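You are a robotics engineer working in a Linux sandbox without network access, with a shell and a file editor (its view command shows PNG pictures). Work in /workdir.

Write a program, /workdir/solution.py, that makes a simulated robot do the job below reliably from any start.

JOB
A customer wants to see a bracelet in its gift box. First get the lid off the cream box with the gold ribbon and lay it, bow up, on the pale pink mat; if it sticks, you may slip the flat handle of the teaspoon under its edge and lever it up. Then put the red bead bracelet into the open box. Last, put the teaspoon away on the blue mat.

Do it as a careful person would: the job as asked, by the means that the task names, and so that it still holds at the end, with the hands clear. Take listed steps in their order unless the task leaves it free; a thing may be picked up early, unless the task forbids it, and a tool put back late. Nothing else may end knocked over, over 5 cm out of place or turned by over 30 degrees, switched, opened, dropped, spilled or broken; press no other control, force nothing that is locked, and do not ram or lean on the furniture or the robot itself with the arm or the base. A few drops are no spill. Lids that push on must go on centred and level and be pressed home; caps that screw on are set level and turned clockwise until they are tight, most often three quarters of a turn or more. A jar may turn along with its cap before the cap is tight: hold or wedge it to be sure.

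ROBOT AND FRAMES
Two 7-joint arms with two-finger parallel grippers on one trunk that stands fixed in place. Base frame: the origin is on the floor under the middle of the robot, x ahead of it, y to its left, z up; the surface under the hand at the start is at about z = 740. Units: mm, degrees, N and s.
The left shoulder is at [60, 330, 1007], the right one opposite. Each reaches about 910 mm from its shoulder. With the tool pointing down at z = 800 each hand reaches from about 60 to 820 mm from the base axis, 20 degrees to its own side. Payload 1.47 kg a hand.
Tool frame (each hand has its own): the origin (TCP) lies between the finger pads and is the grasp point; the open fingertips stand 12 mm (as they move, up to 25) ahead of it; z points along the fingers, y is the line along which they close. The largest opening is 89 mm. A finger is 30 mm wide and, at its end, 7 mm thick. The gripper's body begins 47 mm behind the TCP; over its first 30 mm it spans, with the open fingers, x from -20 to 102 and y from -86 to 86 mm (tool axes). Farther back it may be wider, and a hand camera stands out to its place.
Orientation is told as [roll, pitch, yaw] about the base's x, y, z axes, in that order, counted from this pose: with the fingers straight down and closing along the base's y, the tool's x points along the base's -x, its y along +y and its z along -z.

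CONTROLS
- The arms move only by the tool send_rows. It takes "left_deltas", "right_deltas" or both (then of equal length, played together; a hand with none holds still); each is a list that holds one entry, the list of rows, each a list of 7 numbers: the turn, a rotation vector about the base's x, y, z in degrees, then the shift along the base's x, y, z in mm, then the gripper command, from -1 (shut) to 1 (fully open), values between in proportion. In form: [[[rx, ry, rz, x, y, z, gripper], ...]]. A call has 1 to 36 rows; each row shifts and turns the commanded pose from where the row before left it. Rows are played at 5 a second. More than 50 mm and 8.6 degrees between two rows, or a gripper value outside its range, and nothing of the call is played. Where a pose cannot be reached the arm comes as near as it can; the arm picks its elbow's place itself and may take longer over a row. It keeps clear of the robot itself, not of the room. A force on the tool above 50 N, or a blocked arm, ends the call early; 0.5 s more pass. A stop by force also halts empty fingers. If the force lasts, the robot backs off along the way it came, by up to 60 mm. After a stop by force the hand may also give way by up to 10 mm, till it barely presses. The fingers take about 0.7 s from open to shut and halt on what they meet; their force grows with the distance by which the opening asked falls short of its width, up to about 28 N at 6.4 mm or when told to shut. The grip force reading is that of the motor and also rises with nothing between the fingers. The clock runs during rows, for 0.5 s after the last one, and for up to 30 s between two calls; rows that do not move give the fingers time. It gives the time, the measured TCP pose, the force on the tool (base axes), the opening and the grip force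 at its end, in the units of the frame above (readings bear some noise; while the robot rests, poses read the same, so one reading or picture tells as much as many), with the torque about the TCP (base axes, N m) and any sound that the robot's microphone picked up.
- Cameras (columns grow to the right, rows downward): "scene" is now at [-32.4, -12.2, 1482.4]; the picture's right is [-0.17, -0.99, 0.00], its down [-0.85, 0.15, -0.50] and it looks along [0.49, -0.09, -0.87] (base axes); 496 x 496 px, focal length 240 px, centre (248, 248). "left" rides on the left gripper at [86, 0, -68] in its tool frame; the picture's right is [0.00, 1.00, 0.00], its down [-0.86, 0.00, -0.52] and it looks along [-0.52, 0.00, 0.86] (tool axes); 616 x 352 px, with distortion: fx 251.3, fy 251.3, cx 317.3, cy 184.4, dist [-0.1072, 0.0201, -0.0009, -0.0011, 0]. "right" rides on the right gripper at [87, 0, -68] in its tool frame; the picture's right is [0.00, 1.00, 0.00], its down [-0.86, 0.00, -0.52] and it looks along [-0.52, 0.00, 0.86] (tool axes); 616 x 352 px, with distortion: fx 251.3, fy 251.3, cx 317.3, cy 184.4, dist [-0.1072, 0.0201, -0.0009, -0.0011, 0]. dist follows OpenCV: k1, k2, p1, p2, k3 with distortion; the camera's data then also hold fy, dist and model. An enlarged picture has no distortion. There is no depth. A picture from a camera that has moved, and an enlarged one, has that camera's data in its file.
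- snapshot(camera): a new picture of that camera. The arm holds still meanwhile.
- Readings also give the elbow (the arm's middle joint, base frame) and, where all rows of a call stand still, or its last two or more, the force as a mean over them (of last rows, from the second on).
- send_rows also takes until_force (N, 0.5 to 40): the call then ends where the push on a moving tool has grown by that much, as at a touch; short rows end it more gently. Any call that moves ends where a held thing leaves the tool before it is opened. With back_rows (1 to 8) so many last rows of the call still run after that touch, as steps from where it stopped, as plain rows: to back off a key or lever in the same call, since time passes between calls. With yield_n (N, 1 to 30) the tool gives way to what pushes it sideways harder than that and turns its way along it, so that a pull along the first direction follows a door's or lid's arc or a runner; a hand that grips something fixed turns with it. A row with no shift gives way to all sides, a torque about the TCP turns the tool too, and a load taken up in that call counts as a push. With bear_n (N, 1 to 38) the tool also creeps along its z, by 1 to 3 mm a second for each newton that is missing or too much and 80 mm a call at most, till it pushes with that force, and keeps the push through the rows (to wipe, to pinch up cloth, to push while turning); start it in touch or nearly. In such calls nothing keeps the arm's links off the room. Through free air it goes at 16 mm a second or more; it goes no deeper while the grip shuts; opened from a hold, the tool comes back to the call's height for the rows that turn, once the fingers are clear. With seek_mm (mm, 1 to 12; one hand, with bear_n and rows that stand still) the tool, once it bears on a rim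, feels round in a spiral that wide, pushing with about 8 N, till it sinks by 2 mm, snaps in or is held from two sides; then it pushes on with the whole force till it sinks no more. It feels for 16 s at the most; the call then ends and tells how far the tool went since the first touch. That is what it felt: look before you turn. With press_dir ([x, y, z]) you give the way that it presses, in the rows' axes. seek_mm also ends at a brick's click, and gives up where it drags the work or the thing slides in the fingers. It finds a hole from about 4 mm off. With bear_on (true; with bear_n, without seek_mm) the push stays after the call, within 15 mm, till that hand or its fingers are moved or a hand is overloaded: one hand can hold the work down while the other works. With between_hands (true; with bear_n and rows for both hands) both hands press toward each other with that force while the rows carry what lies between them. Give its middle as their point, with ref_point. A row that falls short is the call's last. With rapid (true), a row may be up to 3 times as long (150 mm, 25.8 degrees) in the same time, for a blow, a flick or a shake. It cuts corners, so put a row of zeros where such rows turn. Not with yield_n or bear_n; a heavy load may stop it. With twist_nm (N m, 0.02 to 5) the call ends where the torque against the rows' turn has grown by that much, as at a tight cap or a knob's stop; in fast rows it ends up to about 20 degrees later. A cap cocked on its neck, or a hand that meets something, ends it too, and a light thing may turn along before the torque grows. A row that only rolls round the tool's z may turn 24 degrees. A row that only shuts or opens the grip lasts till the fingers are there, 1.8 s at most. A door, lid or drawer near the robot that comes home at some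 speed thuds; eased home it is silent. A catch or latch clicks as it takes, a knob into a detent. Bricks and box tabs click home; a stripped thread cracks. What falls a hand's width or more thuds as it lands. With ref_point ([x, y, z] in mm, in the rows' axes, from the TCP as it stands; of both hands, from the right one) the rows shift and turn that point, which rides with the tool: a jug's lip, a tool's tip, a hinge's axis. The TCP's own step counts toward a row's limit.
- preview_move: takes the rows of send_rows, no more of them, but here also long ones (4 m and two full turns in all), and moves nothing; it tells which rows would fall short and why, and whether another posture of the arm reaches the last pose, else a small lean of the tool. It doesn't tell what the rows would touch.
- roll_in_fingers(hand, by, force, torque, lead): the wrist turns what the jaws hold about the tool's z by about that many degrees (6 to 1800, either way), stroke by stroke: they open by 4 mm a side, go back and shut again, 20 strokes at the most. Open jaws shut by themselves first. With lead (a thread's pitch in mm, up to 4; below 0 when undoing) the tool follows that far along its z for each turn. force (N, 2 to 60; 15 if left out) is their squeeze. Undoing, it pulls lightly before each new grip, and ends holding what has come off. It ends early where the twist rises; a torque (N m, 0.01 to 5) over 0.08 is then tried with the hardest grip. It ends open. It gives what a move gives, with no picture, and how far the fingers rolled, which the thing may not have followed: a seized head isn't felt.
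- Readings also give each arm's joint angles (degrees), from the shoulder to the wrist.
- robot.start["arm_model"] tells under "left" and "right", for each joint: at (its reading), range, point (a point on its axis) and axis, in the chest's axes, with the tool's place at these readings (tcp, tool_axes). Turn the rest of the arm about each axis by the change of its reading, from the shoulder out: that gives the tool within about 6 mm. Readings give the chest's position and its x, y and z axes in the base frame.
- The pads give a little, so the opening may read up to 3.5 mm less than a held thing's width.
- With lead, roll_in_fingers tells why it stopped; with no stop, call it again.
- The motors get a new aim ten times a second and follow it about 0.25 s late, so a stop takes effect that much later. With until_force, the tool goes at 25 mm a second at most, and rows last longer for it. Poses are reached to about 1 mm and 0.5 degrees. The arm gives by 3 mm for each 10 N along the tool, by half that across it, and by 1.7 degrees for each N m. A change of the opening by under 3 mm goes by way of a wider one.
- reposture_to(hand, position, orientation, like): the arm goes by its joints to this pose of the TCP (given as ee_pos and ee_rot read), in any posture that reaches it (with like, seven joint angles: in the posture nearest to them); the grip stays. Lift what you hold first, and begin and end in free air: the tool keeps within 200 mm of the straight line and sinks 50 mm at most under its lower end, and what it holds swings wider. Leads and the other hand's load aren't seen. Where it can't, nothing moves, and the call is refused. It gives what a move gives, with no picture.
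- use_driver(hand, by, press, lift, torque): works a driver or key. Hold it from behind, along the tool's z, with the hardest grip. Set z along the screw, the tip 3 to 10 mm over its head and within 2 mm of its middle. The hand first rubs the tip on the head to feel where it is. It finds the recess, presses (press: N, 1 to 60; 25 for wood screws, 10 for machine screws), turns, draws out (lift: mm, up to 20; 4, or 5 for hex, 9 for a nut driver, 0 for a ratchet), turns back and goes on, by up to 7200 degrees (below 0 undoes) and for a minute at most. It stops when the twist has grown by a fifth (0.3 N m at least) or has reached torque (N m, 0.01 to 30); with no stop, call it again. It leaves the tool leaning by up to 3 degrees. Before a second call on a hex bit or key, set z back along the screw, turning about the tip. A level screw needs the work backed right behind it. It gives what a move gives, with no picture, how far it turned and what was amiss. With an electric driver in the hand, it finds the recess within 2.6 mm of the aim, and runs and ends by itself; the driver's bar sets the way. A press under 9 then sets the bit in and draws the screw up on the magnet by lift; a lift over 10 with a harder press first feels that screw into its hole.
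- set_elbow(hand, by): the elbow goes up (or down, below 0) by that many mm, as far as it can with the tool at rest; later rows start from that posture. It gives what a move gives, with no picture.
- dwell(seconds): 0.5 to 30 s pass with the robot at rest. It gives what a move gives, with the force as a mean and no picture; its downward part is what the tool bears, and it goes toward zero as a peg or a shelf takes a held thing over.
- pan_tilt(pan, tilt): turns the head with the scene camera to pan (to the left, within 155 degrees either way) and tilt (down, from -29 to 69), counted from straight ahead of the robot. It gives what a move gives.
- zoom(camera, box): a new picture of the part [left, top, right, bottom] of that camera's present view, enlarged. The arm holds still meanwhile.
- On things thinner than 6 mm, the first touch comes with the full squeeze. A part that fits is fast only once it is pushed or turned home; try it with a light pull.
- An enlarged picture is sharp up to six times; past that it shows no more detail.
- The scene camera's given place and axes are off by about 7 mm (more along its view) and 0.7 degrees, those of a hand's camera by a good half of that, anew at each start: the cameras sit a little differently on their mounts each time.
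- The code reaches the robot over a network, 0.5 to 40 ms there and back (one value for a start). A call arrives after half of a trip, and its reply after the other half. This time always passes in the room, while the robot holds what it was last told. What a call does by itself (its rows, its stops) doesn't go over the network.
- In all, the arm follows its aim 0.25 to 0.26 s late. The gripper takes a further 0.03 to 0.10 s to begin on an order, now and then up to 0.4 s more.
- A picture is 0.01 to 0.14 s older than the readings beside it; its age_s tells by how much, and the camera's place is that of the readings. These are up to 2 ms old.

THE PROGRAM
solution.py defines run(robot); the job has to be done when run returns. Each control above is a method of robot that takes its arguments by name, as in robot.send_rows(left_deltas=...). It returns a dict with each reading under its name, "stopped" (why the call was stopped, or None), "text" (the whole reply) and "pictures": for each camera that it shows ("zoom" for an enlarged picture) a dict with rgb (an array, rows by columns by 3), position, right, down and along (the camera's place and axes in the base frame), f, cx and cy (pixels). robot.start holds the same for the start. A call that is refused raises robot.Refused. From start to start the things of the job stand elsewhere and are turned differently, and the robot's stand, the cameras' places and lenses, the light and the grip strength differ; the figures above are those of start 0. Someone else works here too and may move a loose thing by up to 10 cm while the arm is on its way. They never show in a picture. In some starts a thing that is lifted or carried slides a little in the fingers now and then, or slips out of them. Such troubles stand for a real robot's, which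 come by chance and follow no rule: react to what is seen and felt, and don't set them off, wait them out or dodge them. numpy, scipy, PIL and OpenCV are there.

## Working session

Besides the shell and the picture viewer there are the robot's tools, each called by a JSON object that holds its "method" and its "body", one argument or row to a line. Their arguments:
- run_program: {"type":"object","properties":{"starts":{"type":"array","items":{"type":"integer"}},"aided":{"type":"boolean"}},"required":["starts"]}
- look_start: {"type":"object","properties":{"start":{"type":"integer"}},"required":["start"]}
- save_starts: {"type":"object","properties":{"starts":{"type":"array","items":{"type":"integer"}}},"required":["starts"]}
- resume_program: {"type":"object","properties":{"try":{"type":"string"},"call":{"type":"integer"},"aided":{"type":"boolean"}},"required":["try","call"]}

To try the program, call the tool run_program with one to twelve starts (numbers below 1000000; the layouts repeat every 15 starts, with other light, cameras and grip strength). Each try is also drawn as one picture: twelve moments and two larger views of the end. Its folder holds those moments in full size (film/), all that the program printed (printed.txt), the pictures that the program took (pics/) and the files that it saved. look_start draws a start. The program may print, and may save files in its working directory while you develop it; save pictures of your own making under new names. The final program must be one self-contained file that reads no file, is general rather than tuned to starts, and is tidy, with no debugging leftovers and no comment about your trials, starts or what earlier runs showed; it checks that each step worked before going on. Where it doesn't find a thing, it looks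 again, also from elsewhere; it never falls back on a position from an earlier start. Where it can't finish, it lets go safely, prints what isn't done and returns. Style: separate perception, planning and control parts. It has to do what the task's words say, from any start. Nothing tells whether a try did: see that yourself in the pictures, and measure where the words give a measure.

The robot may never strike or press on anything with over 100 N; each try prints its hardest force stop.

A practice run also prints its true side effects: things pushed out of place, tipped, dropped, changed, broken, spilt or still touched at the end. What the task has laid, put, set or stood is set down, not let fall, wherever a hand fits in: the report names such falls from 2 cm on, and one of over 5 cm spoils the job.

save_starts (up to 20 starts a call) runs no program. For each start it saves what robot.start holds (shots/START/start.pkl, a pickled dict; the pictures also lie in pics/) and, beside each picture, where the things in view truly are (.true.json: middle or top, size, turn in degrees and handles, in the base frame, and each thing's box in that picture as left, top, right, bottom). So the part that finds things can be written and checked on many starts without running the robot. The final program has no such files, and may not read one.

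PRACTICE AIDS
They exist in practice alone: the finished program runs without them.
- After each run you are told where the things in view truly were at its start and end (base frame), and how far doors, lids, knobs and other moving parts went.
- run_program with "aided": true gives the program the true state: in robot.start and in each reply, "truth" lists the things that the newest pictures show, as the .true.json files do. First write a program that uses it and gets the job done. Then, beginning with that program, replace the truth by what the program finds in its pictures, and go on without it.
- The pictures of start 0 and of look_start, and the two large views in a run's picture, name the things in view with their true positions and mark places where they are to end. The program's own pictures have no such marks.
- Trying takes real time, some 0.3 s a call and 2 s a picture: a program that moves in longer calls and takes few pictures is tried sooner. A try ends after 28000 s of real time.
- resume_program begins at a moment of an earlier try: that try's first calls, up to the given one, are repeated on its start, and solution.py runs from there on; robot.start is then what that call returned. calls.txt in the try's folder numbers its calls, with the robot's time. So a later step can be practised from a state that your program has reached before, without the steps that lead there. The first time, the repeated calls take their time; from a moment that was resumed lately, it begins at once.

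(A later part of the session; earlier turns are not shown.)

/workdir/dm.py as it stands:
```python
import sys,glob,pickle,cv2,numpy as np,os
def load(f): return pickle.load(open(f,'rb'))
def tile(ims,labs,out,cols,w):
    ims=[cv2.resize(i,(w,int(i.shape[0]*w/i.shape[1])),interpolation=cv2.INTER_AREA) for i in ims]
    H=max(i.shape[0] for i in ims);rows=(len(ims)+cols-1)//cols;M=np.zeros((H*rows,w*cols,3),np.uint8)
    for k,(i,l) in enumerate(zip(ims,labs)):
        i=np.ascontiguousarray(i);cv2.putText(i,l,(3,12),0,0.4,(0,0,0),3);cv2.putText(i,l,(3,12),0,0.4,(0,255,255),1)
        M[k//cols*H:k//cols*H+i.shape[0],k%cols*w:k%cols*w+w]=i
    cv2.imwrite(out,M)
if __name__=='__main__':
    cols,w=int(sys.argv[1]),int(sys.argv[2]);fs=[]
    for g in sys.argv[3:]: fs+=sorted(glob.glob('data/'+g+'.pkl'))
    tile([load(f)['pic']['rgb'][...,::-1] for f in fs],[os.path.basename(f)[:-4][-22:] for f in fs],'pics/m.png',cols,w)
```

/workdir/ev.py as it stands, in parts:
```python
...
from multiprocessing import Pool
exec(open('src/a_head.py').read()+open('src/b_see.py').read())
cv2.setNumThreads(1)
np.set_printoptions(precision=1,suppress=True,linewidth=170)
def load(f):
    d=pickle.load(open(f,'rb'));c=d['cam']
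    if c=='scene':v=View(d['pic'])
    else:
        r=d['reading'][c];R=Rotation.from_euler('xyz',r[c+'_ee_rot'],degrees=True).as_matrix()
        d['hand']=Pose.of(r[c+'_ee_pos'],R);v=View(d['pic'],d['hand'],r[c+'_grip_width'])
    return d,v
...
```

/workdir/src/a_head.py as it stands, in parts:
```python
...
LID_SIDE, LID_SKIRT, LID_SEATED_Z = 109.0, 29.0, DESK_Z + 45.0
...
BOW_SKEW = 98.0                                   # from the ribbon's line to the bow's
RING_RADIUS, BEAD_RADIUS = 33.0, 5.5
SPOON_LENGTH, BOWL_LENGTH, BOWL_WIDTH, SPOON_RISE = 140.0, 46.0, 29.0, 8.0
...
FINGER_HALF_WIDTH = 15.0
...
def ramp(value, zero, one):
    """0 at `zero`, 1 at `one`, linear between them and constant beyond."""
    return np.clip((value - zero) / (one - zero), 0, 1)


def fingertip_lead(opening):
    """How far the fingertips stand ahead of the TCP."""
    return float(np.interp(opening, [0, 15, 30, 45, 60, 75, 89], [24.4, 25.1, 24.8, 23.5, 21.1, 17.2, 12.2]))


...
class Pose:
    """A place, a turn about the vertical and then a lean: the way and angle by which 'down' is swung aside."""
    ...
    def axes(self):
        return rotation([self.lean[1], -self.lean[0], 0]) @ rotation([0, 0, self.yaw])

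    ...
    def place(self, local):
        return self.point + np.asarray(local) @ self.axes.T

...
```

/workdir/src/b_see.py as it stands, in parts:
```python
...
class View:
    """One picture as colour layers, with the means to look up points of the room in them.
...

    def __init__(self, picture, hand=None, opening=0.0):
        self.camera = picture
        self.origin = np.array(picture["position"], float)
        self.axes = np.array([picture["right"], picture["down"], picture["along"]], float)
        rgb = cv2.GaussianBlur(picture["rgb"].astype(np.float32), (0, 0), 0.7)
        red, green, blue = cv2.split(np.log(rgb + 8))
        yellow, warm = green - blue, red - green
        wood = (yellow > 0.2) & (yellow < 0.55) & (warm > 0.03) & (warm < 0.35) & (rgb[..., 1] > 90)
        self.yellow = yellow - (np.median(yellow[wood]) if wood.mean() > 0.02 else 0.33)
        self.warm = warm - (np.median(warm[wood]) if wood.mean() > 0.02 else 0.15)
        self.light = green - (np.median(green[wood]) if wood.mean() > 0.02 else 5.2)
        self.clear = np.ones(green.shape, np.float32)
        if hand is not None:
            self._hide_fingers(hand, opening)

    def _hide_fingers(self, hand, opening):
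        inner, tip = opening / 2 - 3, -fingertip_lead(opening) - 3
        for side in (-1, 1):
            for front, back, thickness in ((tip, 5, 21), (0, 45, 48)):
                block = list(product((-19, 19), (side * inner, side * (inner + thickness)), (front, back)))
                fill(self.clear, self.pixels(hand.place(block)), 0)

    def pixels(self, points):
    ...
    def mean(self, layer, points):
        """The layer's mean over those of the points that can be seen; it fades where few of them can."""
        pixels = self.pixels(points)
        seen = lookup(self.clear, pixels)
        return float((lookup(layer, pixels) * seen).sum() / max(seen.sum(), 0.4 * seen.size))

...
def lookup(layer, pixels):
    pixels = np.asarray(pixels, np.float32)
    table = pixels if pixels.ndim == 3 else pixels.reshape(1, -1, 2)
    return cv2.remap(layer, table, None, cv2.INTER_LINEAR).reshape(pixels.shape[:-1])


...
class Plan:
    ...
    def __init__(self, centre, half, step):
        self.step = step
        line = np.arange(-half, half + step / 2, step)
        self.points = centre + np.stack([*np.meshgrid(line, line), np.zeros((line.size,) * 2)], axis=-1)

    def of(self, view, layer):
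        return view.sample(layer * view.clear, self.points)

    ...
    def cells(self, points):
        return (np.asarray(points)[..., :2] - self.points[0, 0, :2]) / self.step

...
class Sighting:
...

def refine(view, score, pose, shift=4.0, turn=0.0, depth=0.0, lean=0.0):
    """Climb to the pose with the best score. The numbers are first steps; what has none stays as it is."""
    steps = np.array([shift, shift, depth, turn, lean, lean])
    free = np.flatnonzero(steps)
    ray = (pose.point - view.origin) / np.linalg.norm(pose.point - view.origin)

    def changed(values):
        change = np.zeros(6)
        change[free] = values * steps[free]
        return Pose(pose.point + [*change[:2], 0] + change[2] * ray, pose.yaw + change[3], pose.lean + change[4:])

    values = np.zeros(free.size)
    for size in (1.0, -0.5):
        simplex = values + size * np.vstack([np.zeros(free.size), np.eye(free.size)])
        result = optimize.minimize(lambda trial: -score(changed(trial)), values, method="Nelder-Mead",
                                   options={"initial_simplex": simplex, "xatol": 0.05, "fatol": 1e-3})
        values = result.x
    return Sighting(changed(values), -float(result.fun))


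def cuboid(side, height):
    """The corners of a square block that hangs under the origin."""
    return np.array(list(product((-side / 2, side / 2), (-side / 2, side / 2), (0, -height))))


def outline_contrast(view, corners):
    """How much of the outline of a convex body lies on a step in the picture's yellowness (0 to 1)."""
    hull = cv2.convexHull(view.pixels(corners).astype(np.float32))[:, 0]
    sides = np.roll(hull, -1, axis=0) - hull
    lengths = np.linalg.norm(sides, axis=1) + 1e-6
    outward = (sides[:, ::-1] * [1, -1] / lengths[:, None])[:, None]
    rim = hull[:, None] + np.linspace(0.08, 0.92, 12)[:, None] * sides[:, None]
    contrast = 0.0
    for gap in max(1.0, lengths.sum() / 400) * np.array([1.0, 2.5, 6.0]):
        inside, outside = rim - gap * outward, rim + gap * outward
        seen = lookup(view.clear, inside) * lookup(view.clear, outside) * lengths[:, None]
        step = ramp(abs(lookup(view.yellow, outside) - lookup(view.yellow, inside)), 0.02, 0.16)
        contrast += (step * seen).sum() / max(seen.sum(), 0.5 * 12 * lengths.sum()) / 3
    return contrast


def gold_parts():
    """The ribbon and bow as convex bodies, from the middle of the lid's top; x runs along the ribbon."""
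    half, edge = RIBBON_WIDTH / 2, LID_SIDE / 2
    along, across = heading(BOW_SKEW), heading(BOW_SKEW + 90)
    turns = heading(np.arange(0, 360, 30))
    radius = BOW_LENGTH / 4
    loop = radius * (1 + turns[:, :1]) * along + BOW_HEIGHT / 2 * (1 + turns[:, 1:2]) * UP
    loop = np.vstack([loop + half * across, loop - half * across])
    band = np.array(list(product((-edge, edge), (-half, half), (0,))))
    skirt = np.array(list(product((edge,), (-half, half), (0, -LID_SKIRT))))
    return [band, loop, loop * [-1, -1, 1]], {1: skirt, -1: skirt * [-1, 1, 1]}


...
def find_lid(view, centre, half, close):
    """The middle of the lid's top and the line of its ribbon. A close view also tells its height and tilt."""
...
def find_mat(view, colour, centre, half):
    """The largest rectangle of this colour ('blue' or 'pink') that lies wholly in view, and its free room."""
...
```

```bash
cd /workdir; python3 - <<'E'
s=open('src/b_see.py').read()
old=s[s.index("def outline_contrast"):s.index("def gold_parts")]
new='''def outline_steps(view, layer, corners):
    """By how much the layer rises outward across a convex body's outline, and each sample's weight."""
    hull = cv2.convexHull(view.pixels(corners).astype(np.float32))[:, 0]
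    sides = np.roll(hull, -1, axis=0) - hull
    lengths = np.linalg.norm(sides, axis=1)[:, None] + 1e-6
    outward = (sides[:, ::-1] * [1, -1] / lengths)[:, None]
    rim = hull[:, None] + np.linspace(0.08, 0.92, 12)[:, None] * sides[:, None]
    gaps = max(1.0, lengths.sum() / 400) * np.array([1.0, 2.5, 5.5])[:, None, None, None]
    inside, outside = rim - gaps * outward, rim + gaps * outward
    weights = lookup(view.clear, inside) * lookup(view.clear, outside) * lengths / (36 * lengths.sum())
    return lookup(layer, outside) - lookup(layer, inside), weights


def outline_contrast(view, corners):
    """How much of the outline of a convex body lies on a step in the picture's yellowness (0 to 1)."""
    steps, weights = outline_steps(view, view.yellow, corners)
    return float((ramp(abs(steps), 0.02, 0.16) * weights).sum() / max(weights.sum(), 0.5))


def mount_error(view, hand, opening):
    """How far a hand camera sits off its given place, in the hand's axes, from the dark fingertips' outline."""
    brightness = np.minimum(np.exp(view.light), 0.7)
    tip = -fingertip_lead(opening)
    tips = [np.array(list(product((-FINGER_HALF_WIDTH, FINGER_HALF_WIDTH),
                                  (side * opening / 2, side * (opening / 2 + 7)), (tip, tip + 12))))
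            for side in (-1, 1)]

    def score(error):
        outlines = [outline_steps(view, brightness, hand.place(corners - error)) for corners in tips]
        return np.mean([(np.maximum(steps, 0) * weights).sum() for steps, weights in outlines])

    error, best = climb(score, max(np.array(list(product(range(-12, 13, 3), repeat=3))), key=score), [2, 2, 2])
    return error if best > 0.17 else None


'''
s=s.replace(old,new)
old=s[s.index("def refine("):s.index("def cuboid")]
new='''def climb(score, start, steps):
    """The nearest summit of the score and its height. A value whose first step is zero stays as it is."""
    moves = np.diag(steps)[np.flatnonzero(steps)]
    taken = np.zeros(len(moves))
    for size in (1.0, -0.5):
        simplex = taken + size * np.vstack([np.zeros(len(moves)), np.eye(len(moves))])
        result = optimize.minimize(lambda trial: -score(start + trial @ moves), taken, method="Nelder-Mead",
                                   options={"initial_simplex": simplex, "xatol": 0.05, "fatol": 1e-3})
        taken = result.x
    return start + taken @ moves, -float(result.fun)


def refine(view, score, pose, shift=4.0, depth=0.0, turn=0.0, lean=0.0):
    """The best pose near this one: shifted level, moved along the line of sight, turned and leaned."""
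    ray = (pose.point - view.origin) / np.linalg.norm(pose.point - view.origin)

    def changed(change):
        return Pose(pose.point + [*change[:2], 0] + change[2] * ray, pose.yaw + change[3], pose.lean + change[4:])

    change, best = climb(lambda change: score(changed(change)), np.zeros(6), [shift, shift, depth, turn, lean, lean])
    return Sighting(changed(change), best)


'''
s=s.replace(old,new)
s=s.replace('''    def __init__(self, picture, hand=None, opening=0.0):
        self.camera = picture
        self.origin = np.array(picture["position"], float)
''','''    def __init__(self, picture, camera_shift=0.0):
        self.camera = picture
        self.origin = np.array(picture["position"], float) + camera_shift
''').replace('''        if hand is not None:
            self._hide_fingers(hand, opening)

    def _hide_fingers(self, hand, opening):
        inner, tip = opening / 2 - 3, -fingertip_lead(opening) - 3
        for side in (-1, 1):
            for front, back, thickness in ((tip, 5, 21), (0, 45, 48)):
                block = list(product((-19, 19), (side * inner, side * (inner + thickness)), (front, back)))
''','''
    def hide_fingers(self, hand, opening):
        inner, tip = opening / 2 - 2, -fingertip_lead(opening) - 2
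        for side in (-1, 1):
            for front, back, thickness in ((tip, 16, 11), (14, 36, 20), (32, 70, 50)):
                block = list(product((-17, 17), (side * inner, side * (inner + thickness)),
                                     (tip + max(front, 0), tip + back)))
''').replace("((tip, 16, 11), (14","((0, 16, 11), (14").replace("(tip + max(front, 0), tip + back)","(tip + front, tip + back)")
open('src/b_see.py','w').write(s)
s=open('ev.py').read()
s=s.replace("""d['hand']=Pose.of(r[c+'_ee_pos'],R);v=View(d['pic'],d['hand'],r[c+'_grip_width'])""","""d['hand']=Pose.of(r[c+'_ee_pos'],R);v=View(d['pic'],d['hand'].axes@(mount(f,c) if cal else np.zeros(3)))
        if cal:v.hide_fingers(d['hand'],r[c+'_grip_width'])""").replace("def load(f):","""import functools
@functools.cache
def mount_(run,c):
    fn=f'data/{run}.{c}.npy'
    if os.path.exists(fn):return np.load(fn)
    for f in sorted(glob.glob(f'data/{run}_*.pkl')):
        d,v=load(f,False)
        if d['cam']==c and 'dist' in d['pic']:
            e=mount_error(v,d['hand'],d['reading'][c][c+'_grip_width'])
            if e is not None:np.save(fn,e);return e
    return np.zeros(3)
def mount(f,c): return mount_(f[5:].split('_')[0],c)
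def load(f,cal=True):""").replace("lim=28","lim=36")
open('ev.py','w').write(s)
E
python3 ev.py lid '*lidnear' '*lidat' '*lidput2';python3 ev.py box '*boxfar' '*boxfarz' '*ringcarry' '*ringover' '*ringput2z' | grep -v s11[13]; python3 ev.py ring '*surveyz' '*04_survey' '*ringfar' '*ringnear' '*ringnearz' '*ringat' '*ringput2z'| grep -v s11[13].*put
```

```text
*lidnear 13 / 13 mean [ 0.7 -0.7 -1.4 -0.1  0. ] sd [1.1 1.3 1.2 0.3 0. ] max [2.9 2.6 3.4 0.5 0. ] score 0.88 0.92 t 0.2
*lidat 13 / 13 mean [ 0.4 -0.3 -1.7  0.2  0. ] sd [0.9 1.  0.7 0.3 0. ] max [1.8 2.1 3.  0.8 0. ] score 0.85 0.89 t 0.2
*lidput2 11 / 13 mean [ 0.9 -0.4 -3.4  0.1  0. ] sd [1.7 1.4 1.1 0.6 0. ] max [4.5 2.3 5.9 1.4 0. ] score 0.61 0.65 t 0.2
    BAD s113r15_16_lidput2 [  7.4  16.8 -16.8   2.5   1.9] 0.6 tilt 21 
    BAD s119r15_16_lidput2 None None tilt 0 
*boxfar 12 / 13 mean [ 0.8 -0.5  0.3  0.1  0. ] sd [1.5 1.1 0.7 0.3 0. ] max [2.9 2.3 1.3 0.7 0. ] score 0.50 0.88 t 0.1
*boxfarz 12 / 13 mean [ 0.9 -0.5 -3.   0.1  0. ] sd [1.4 1.1 0.8 0.3 0. ] max [3.  2.2 4.6 0.8 0. ] score 0.53 0.96 t 0.1
*ringcarry 11 / 13 mean [ 3.2  0.5 -2.1  0.1  0. ] sd [1.6 1.2 1.  0.5 0. ] max [6.1 2.7 3.9 1.  0. ] score 0.67 0.75 t 0.1
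*ringover 13 / 15 mean [ 1.3 -0.3 -0.4  0.   0. ] sd [1.6 2.3 3.5 0.5 0. ] max [4.7 5.5 7.8 1.  0. ] score 0.59 0.91 t 0.1
*ringput2z 11 / 13 mean [ 1.  -0.2 -3.   0.1  0. ] sd [1.3 1.2 0.7 0.5 0. ] max [2.8 2.4 4.4 0.9 0. ] score 0.93 0.96 t 0.1
*surveyz 13 / 14 mean [-3.4 -5.7  2.   0.   0. ] sd [10.9  8.2  0.   0.   0. ] max [22.5 26.7  2.   0.   0. ] score 0.43 0.51 t 0.1
    BAD s112r15_02_surveyz None None tilt 0 
*04_survey 11 / 14 mean [-5.7  0.7  2.   0.   0. ] sd [3.4 1.3 0.  0.  0. ] max [12.7  2.8  2.   0.   0. ] score 0.29 0.35 t 0.1
    BAD s111r15_04_survey None None tilt 0 
    BAD s117r15_04_survey None None tilt 0 
    BAD s119r15_04_survey [209.6 235.    2.    0.    0. ] 0.26 tilt 0 
*ringfar 0 / 13
    BAD s105r15_20_ringfar [ 11.2   2.9 -25.8   0.    0. ] 0.63 tilt 0 
    BAD s108r15_20_ringfar [ 13.5   3.2 -23.9   0.    0.5] 0.61 tilt 0 
    BAD s109r15_20_ringfar [ 12.3   2.4 -26.9   0.    0.1] 0.61 tilt 0 
    BAD s110r15_20_ringfar [ 13.    2.8 -28.2   0.    0. ] 0.58 tilt 0 
    BAD s111r15_20_ringfar [ 13.5   3.2 -30.    0.    0. ] 0.55 tilt 0 
    BAD s113r15_20_ringfar [ 11.4   3.4 -21.7   0.    0. ] 0.65 tilt 0 
    BAD s114r15_20_ringfar [ 11.    4.  -25.6   0.    0.1] 0.61 tilt 0 
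    BAD s115r15_20_ringfar [ 13.1  -1.2 -25.9   0.    0.1] 0.61 tilt 0 
    BAD s116r15_20_ringfar [ 10.    2.7 -24.8   0.    0.1] 0.62 tilt 0 
    BAD s117r15_20_ringfar [ 11.6   3.6 -26.2   0.    0.7] 0.59 tilt 0 
    BAD s119r15_20_ringfar [ 14.4   2.  -27.5   0.    0. ] 0.56 tilt 0 
    BAD s1r14_18_ringfar [  9.8   1.2 -26.8   0.    0. ] 0.63 tilt 0 
    BAD s2r14_18_ringfar [ 12.1   2.5 -24.    0.    0.1] 0.64 tilt 0 
*ringnear 0 / 13
    BAD s105r15_22_ringnear [  7.1   2.3 -13.4   0.    0. ] 0.65 tilt 0 
    BAD s108r15_22_ringnear [  8.2   2.9 -12.1   0.    0.3] 0.64 tilt 0 
    BAD s109r15_22_ringnear [  7.1   2.5 -13.8   0.    0.1] 0.65 tilt 0 
    BAD s110r15_22_ringnear [  7.7   3.4 -14.    0.    0.7] 0.66 tilt 0 
    BAD s111r15_22_ringnear [  8.5   3.1 -15.4   0.    0. ] 0.61 tilt 0 
    BAD s113r15_22_ringnear [  7.6   2.7 -12.1   0.    1. ] 0.67 tilt 0 
    BAD s114r15_22_ringnear [  7.1   2.6 -13.    0.    1.1] 0.73 tilt 0 
    BAD s115r15_22_ringnear [  7.2   1.8 -14.6   0.    0. ] 0.64 tilt 0 
    BAD s116r15_22_ringnear [  8.1   2.6 -14.1   0.    1.5] 0.65 tilt 0 
    BAD s117r15_22_ringnear [  7.7   3.  -14.7   0.    0. ] 0.67 tilt 0 
    BAD s119r15_22_ringnear [ 10.2   1.7 -15.9   0.    2.2] 0.62 tilt 0 
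    BAD s1r14_20_ringnear [  6.6   1.8 -14.4   0.    0.3] 0.66 tilt 0 
    BAD s2r14_20_ringnear [  8.    2.5 -12.5   0.    0.1] 0.7 tilt 0 
*ringnearz 1 / 11 mean [  8.5   2.9 -12.    0.    0. ] sd [0. 0. 0. 0. 0.] max [ 8.5  2.9 12.   0.   0. ] score 0.64 0.64 t 0.1
    BAD s105r15_23_ringnearz [  7.8   2.3 -13.3   0.    1.1] 0.65 tilt 0 
    BAD s109r15_23_ringnearz [  7.4   2.5 -13.9   0.    0.2] 0.64 tilt 0 
    BAD s110r15_23_ringnearz [  8.    3.  -13.6   0.    1.2] 0.64 tilt 0 
    BAD s111r15_23_ringnearz [  7.9   3.2 -13.8   0.    0.2] 0.61 tilt 0 
    BAD s113r15_23_ringnearz [  8.1   2.9 -12.4   0.    0.6] 0.66 tilt 0 
    BAD s114r15_23_ringnearz [  6.6   2.7 -12.2   0.    1.4] 0.72 tilt 0 
    BAD s115r15_23_ringnearz [  7.2   2.  -14.5   0.    0. ] 0.64 tilt 0 
    BAD s116r15_23_ringnearz [  7.8   2.7 -13.9   0.    1.4] 0.65 tilt 0 
    BAD s117r15_23_ringnearz [  7.7   3.  -14.    0.    0. ] 0.65 tilt 0 
    BAD s119r15_23_ringnearz [  9.9   1.8 -15.    0.    1.7] 0.61 tilt 0 
*ringat 13 / 13 mean [  7.1   3.  -10.    0.    1.1] sd [0.7 1.  0.9 0.  1.1] max [ 8.2  5.  11.8  0.   3.7] score 0.61 0.68 t 0.1
*ringput2z 0 / 13
    BAD s105r15_33_ringput2z [  2.8   1.  -30.6   0.    0.1] 0.53 tilt 0 
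    BAD s108r15_33_ringput2z [ -1.2   1.3 -15.2   0.    0. ] 0.5 tilt 0 
    BAD s109r15_33_ringput2z [  2.9  -1.  -16.3   0.    0. ] 0.49 tilt 0 
    BAD s110r15_33_ringput2z [  3.7  -0.3 -23.8   0.    0. ] 0.5 tilt 0 
    BAD s114r15_33_ringput2z [  4.6  -0.7 -31.7   0.    0. ] 0.53 tilt 0 
    BAD s115r15_33_ringput2z [  2.9   3.4 -24.7   0.    0. ] 0.5 tilt 0 
    BAD s116r15_33_ringput2z [  4.4  -1.8 -31.4   0.    0.1] 0.53 tilt 0 
    BAD s117r15_33_ringput2z [  2.4   0.6 -26.2   0.    0.1] 0.49 tilt 0 
    BAD s119r15_33_ringput2z [  2.6   2.5 -33.8   0.    0.1] 0.51 tilt 0 
    BAD s1r14_29_ringput2z [  3.8   1.3 -29.8   0.    2.1] 0.55 tilt 0 
    BAD s2r14_29_ringput2z [  3.3   3.3 -31.3   0.    0. ] 0.54 tilt 0 
```

```bash
cd /workdir; time python3 ev.py spoon '*surveyz' '*04_survey' '*spoonfar' '*spoonfarz' '*spoonnear' '*spoonnearz' '*spoonlow' '*spoonat' '*spoonput' '*spoonput2'
```

```text
*surveyz 13 / 14 mean [ 0.  -4.4  1.   0.4  0. ] sd [9.8 7.8 0.  2.  0. ] max [15.1 26.   1.   3.7  0. ] score 0.77 0.88 t 3.5
    BAD s112r15_02_surveyz [ 487.4 -475.     1.  -143.8    0. ] 0.48 tilt 0 
*04_survey 12 / 14 mean [-1.5  0.5  1.  -0.3  0. ] sd [2.  1.4 0.  1.3 0. ] max [6.5 2.5 1.  2.7 0. ] score 0.50 0.70 t 3.6
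    BAD s112r15_04_survey [ 536.5  -45.3    1.  -143.3    0. ] 0.7 tilt 0 
    BAD s117r15_04_survey [ -50.1   59.8    1.  -133.3    0. ] 0.52 tilt 0 
*spoonfar 13 / 13 mean [ 0.7 -0.1  1.   0.5  0. ] sd [1.7 1.6 0.  0.7 0. ] max [2.6 3.2 1.  1.3 0. ] score 0.69 0.82 t 0.7
*spoonfarz 13 / 13 mean [ 0.7 -0.3  1.   0.5  0. ] sd [1.6 1.6 0.  0.6 0. ] max [3.  3.5 1.  1.4 0. ] score 0.73 0.89 t 0.7
*spoonnear 14 / 14 mean [ 0.2 -0.6  1.   0.3  0. ] sd [1.1 1.2 0.  0.7 0. ] max [2.  3.5 1.  2.  0. ] score 0.72 0.86 t 0.7
*spoonnearz 12 / 12 mean [-0.  -0.6  1.   0.3  0. ] sd [1.2 1.2 0.  0.7 0. ] max [1.9 3.6 1.  2.1 0. ] score 0.73 0.87 t 0.7
*spoonlow 11 / 12 mean [ 0.2 -0.4  1.   0.3  0. ] sd [1.1 1.3 0.  0.7 0. ] max [2.1 3.2 1.  2.1 0. ] score 0.77 0.86 t 0.6
    BAD s113r15_39_spoonlow [ -61.8   18.3    1.  -179.6    0. ] 0.32 tilt 13 
*spoonat 12 / 13 mean [ 0.1 -0.2  1.   0.2  0. ] sd [1.3 0.9 0.  0.8 0. ] max [3.  1.6 1.  2.5 0. ] score 0.61 0.75 t 0.7
    BAD s2r14_33_spoonat [ -24.2  -11.6    1.  -177.1    0. ] 0.36 tilt 0 
*spoonput 10 / 13 mean [ 0.3  0.1 -3.  -0.1  0. ] sd [1.2 0.9 0.  0.4 0. ] max [2.1 1.2 3.  1.  0. ] score 0.87 0.92 t 0.7
    BAD s108r15_42_spoonput None None tilt 5 
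    BAD s116r15_42_spoonput None None tilt 18 
    BAD s2r14_36_spoonput [   1.5 -183.1    1.    79.1    0. ] 0.35 tilt 18 
*spoonput2 11 / 13 mean [ 0.8 -0.4 -2.6  0.   0. ] sd [1.2 1.8 1.1 0.7 0. ] max [2.  3.5 3.  1.4 0. ] score 0.54 0.91 t 0.7
    BAD s108r15_43_spoonput2 None None tilt 5 
    BAD s2r14_37_spoonput2 None None tilt 18 
real	1m36.522s
user	2m46.229s
sys	0m3.883s
```

```bash
cd /workdir; sed -i 's/RING_RADIUS, BEAD_RADIUS = 33.0, 5.5/RING_RADIUS, BEAD_RADIUS = 30.2, 5.5/' src/a_head.py; python3 ev.py ring '*ringfar' '*ringnear' '*ringat' '*ringput2z'| grep -v s11[13].*put; cat > dbg.py <<'E'
from ev import *
from dm import tile
ims=[];labs=[]
for g in sys.argv[2:]:
    for f in sorted(glob.glob('data/'+g+'.pkl')):
        d,v=load(f);im=d['pic']['rgb'][...,::-1].copy();k=sys.argv[1];lab=''
        if k=='lid':
            C=np.array(d['all']['box lid']['centre'])+[0,0,3];s=find_lid(v,C,80,True);lay=np.dstack([v.pale,v.clear*.3,v.gold])
            if s:
                lab='%.2f t%.0f'%(s.score,s.pose.tilt)
                for p in gold_parts()[0]+[cuboid(LID_SIDE,LID_SKIRT)]:cv2.polylines(im,[cv2.convexHull(v.pixels(s.pose.place(p)).round().astype(np.int32))],True,(0,0,255),1)
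        else:
            m=find_mat(v,k,np.array([480,-100,740.]),300);lay=np.dstack([getattr(v,k)]*3)
            if m:
                t=d['all'][k+' bead mat'];lab=str((m.middle-t['centre'])[:2].round())+str(np.linalg.norm(m.corners-np.roll(m.corners,1,0),axis=1)[:2].round())
                cv2.polylines(im,[v.pixels(np.c_[m.corners,[744]*4]).round().astype(np.int32)],True,(0,0,255),1)
                c=m.plan.cells(m.middle).astype(int);lay=np.dstack([np.pad(m.room,200)[c[1]+100:c[1]+300,c[0]+25:c[0]+375]]*3);lay=np.where(lay>0,.25+lay/120,0)
        if im.shape[0]>400:im=cv2.resize(im,(616,352))
        ims+=[im,cv2.resize((np.clip(lay,0,1)*255).astype(np.uint8),(616,352))];labs+=[f[5:-4],lab]
tile(ims,labs,'pics/m.png',6,320)
E
python3 dbg.py lid 's119*lidput2' 's105*lidput2' 's1r14*lidput2' 's113*lidput2' 's113*boxfarz' 's108*lidheld'; cp pics/m.png pics/m2.png; python3 dbg.py pink '*03_survey' 's1r14*lidput3' ; cp pics/m.png pics/m3.png;python3 dbg.py blue 's1r14*04_survey' 's11[0-4]*04_survey' 's1r14*surveyz' 's11[45]*surveyz'; python3 -c "
import cv2,numpy as np;cv2.imwrite('pics/m.png',np.vstack([cv2.imread('pics/'+f) for f in('m2.png','m3.png','m.png')]))"
```

```text
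*ringfar 13 / 13 mean [ 1.1  0.3 -3.8  0.   0.1] sd [1.5 1.1 2.1 0.  0.1] max [3.3 2.9 7.1 0.  0.2] score 0.51 0.57 t 0.1
*ringnear 13 / 13 mean [ 0.   0.1 -2.2  0.   1.1] sd [0.8 0.8 1.3 0.  0.9] max [1.4 1.6 4.8 0.  2.9] score 0.56 0.60 t 0.1
*ringat 13 / 13 mean [ 0.2  0.7 -3.1  0.   1.1] sd [0.8 0.9 0.9 0.  0.7] max [1.9 2.2 5.  0.  2.5] score 0.58 0.64 t 0.1
*ringput2z 12 / 13 mean [ 0.8  0.1 -7.4  0.  -0.1] sd [1.3 1.5 0.6 0.  0.3] max [2.3 2.8 8.6 0.  1. ] score 0.48 0.49 t 0.1
```

View /workdir/pics/m.png

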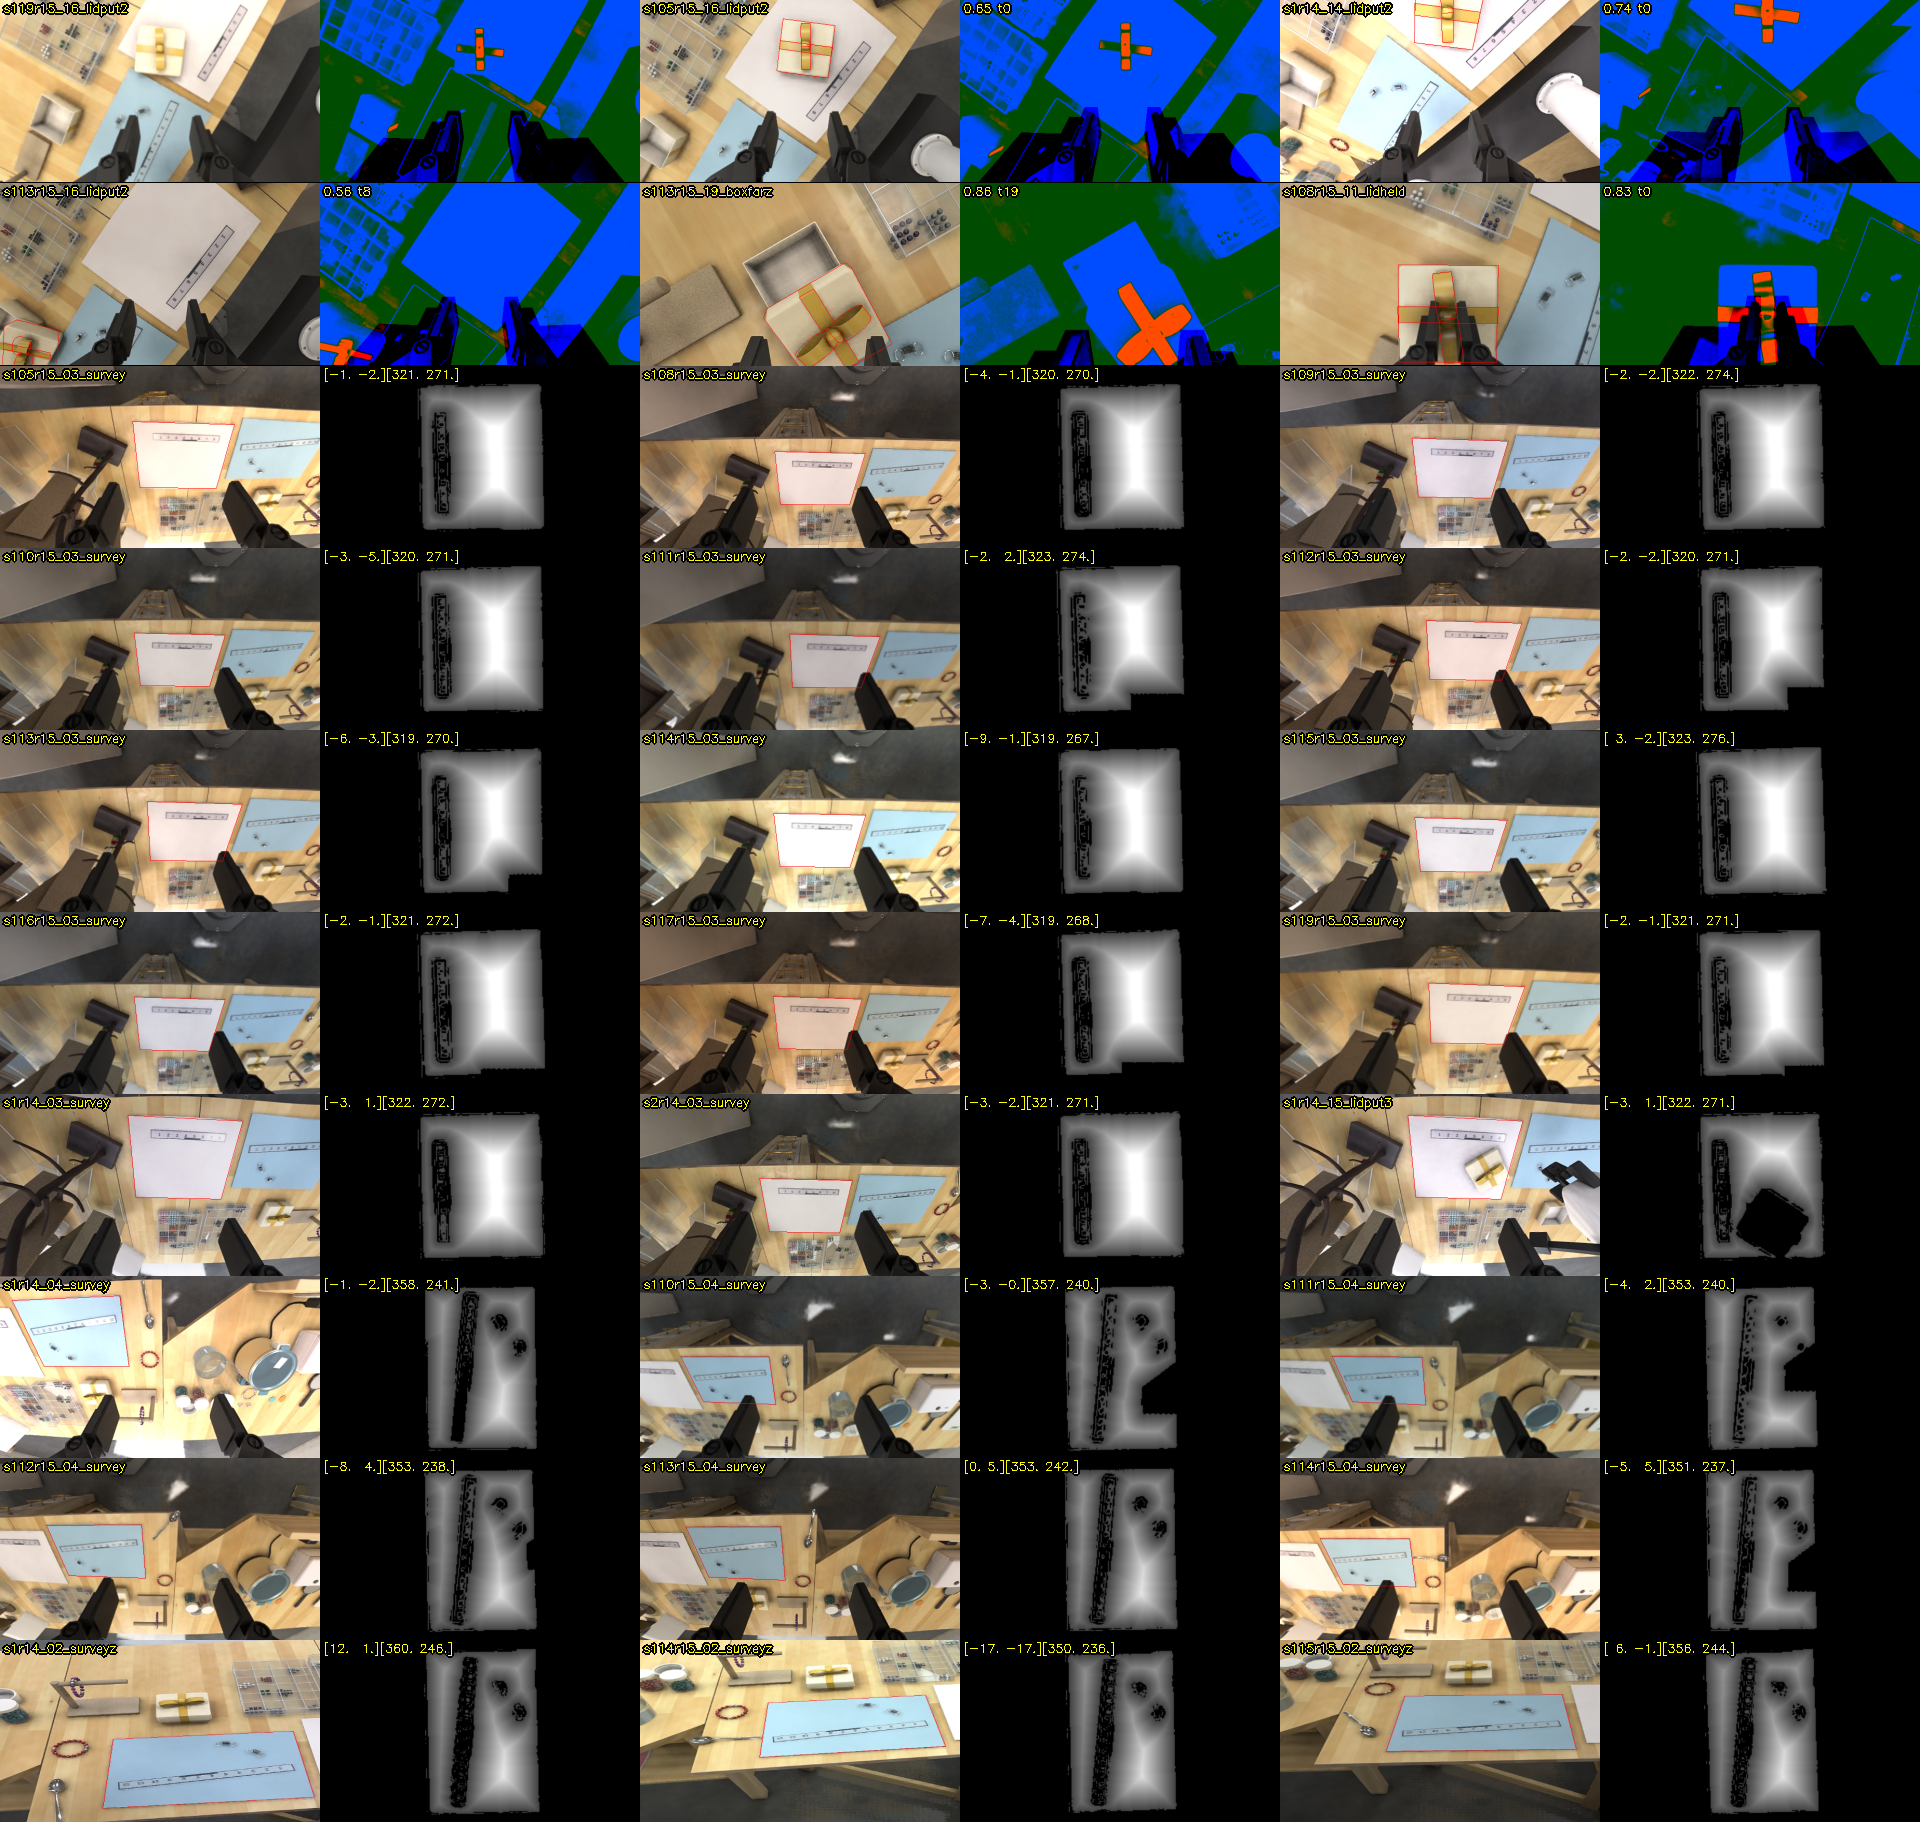

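```bash
cd /workdir; ls; ls runs; cat src/a_head.py
```

```text
cal.py
counter
cstat.py
ctl.py
data
dbg.py
devlib.py
dm.py
ev.py
exp.py
fing.py
ids.py
last.sh
layouts.txt
mont.py
pics
reach.py
runs
shots
solution.py
src
start0
vis.py
002_start1
003_start0
004_start0
005_start1
006_start1
007_start1
008_start16
008_start31
008_start46
009_start16
010_start2
010_start3
010_start6
010_start7
011_start16
011_start2
011_start3
011_start7
013_start1
013_start2
014_start1
014_start2
015_start105
015_start108
015_start109
015_start110
015_start111
015_start112
015_start113
015_start114
015_start115
015_start116
015_start117
015_start119
"""Show a bracelet in its gift box: lid onto the pink mat, bracelet into the box, spoon onto the blue mat.

The file has four parts: perception (pictures -> where things are), planning (things -> hand poses),
control (hand poses -> robot calls) and the job, which ties them together and checks every step.
Lengths are in mm, angles in degrees, forces in N; places are in the base frame.
"""
from dataclasses import dataclass, replace
from functools import cached_property
from itertools import product

import cv2
import numpy as np
from scipy import ndimage, optimize
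from scipy.spatial.transform import Rotation

# The desk and the things of the job.
DESK_Z = 740.0
MAT_THICKNESS = 4.0
BOX_SIDE, BOX_HEIGHT, BOX_WALL = 101.0, 42.0, 2.0
LID_SIDE, LID_SKIRT, LID_SEATED_Z = 109.0, 29.0, DESK_Z + 45.0
RIBBON_WIDTH, BOW_LENGTH, BOW_HEIGHT = 18.0, 92.0, 23.0
BOW_SKEW = 98.0                                   # from the ribbon's line to the bow's
RING_RADIUS, BEAD_RADIUS = 30.2, 5.5
SPOON_LENGTH, BOWL_LENGTH, BOWL_WIDTH, SPOON_RISE = 140.0, 46.0, 29.0, 8.0

# The robot.
SHOULDERS = {"left": np.array([60.0, 330.0, 1007.0]), "right": np.array([60.0, -330.0, 1007.0])}
FINGER_HALF_WIDTH = 15.0
FULL_OPENING = 89.0
FINGERS_DOWN = np.diag([-1.0, 1.0, -1.0])
UP = np.array([0.0, 0.0, 1.0])


def heading(angle):
    """The level unit vector (or vectors) at this angle from the base's x axis."""
    angle = np.radians(angle)
    return np.stack([np.cos(angle), np.sin(angle), np.zeros_like(angle)], axis=-1)


def bearing(vector):
    return float(np.degrees(np.arctan2(vector[1], vector[0])))


def wrap(angle, period=360.0):
    return (angle + period / 2) % period - period / 2


def rotation(vector):
    return Rotation.from_rotvec(vector, degrees=True).as_matrix()


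def at_height(point, z):
    return np.array([point[0], point[1], z], float)


def level_distance(a, b):
    return float(np.hypot(a[0] - b[0], a[1] - b[1]))


def ramp(value, zero, one):
    """0 at `zero`, 1 at `one`, linear between them and constant beyond."""
    return np.clip((value - zero) / (one - zero), 0, 1)


def fingertip_lead(opening):
    """How far the fingertips stand ahead of the TCP."""
    return float(np.interp(opening, [0, 15, 30, 45, 60, 75, 89], [24.4, 25.1, 24.8, 23.5, 21.1, 17.2, 12.2]))


@dataclass(frozen=True, eq=False)
class Pose:
    """A place, a turn about the vertical and then a lean: the way and angle by which 'down' is swung aside."""
    point: np.ndarray
    yaw: float = 0.0
    lean: np.ndarray = (0.0, 0.0)

    def __post_init__(self):
        object.__setattr__(self, "point", np.array(self.point, float))
        object.__setattr__(self, "lean", np.array(self.lean, float)[:2])

    @classmethod
    def of(cls, point, axes, near_yaw=0.0):
        """The pose with these axes, its yaw counted on from `near_yaw`."""
        down = -axes[:, 2]
        lean = np.degrees(np.arccos(np.clip(-down[2], -1, 1))) * heading(bearing(down))
        yaw = bearing(cls(point, 0.0, lean).axes.T @ axes[:, 0])
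        return cls(point, near_yaw + wrap(yaw - near_yaw), lean)

    @cached_property
    def axes(self):
        return rotation([self.lean[1], -self.lean[0], 0]) @ rotation([0, 0, self.yaw])

    @property
    def tool_axes(self):
        """The tool frame of a hand in this pose."""
        return self.axes @ FINGERS_DOWN

    @property
    def tilt(self):
        return float(np.linalg.norm(self.lean))

    def place(self, local):
        return self.point + np.asarray(local) @ self.axes.T

    def local(self, points):
        return (np.asarray(points) - self.point) @ self.axes

    def shifted(self, shift):
        return replace(self, point=self.point + shift)

    def towards(self, other, share):
        return Pose(self.point + share * (other.point - self.point), self.yaw + share * (other.yaw - self.yaw),
                    self.lean + share * (other.lean - self.lean))
```

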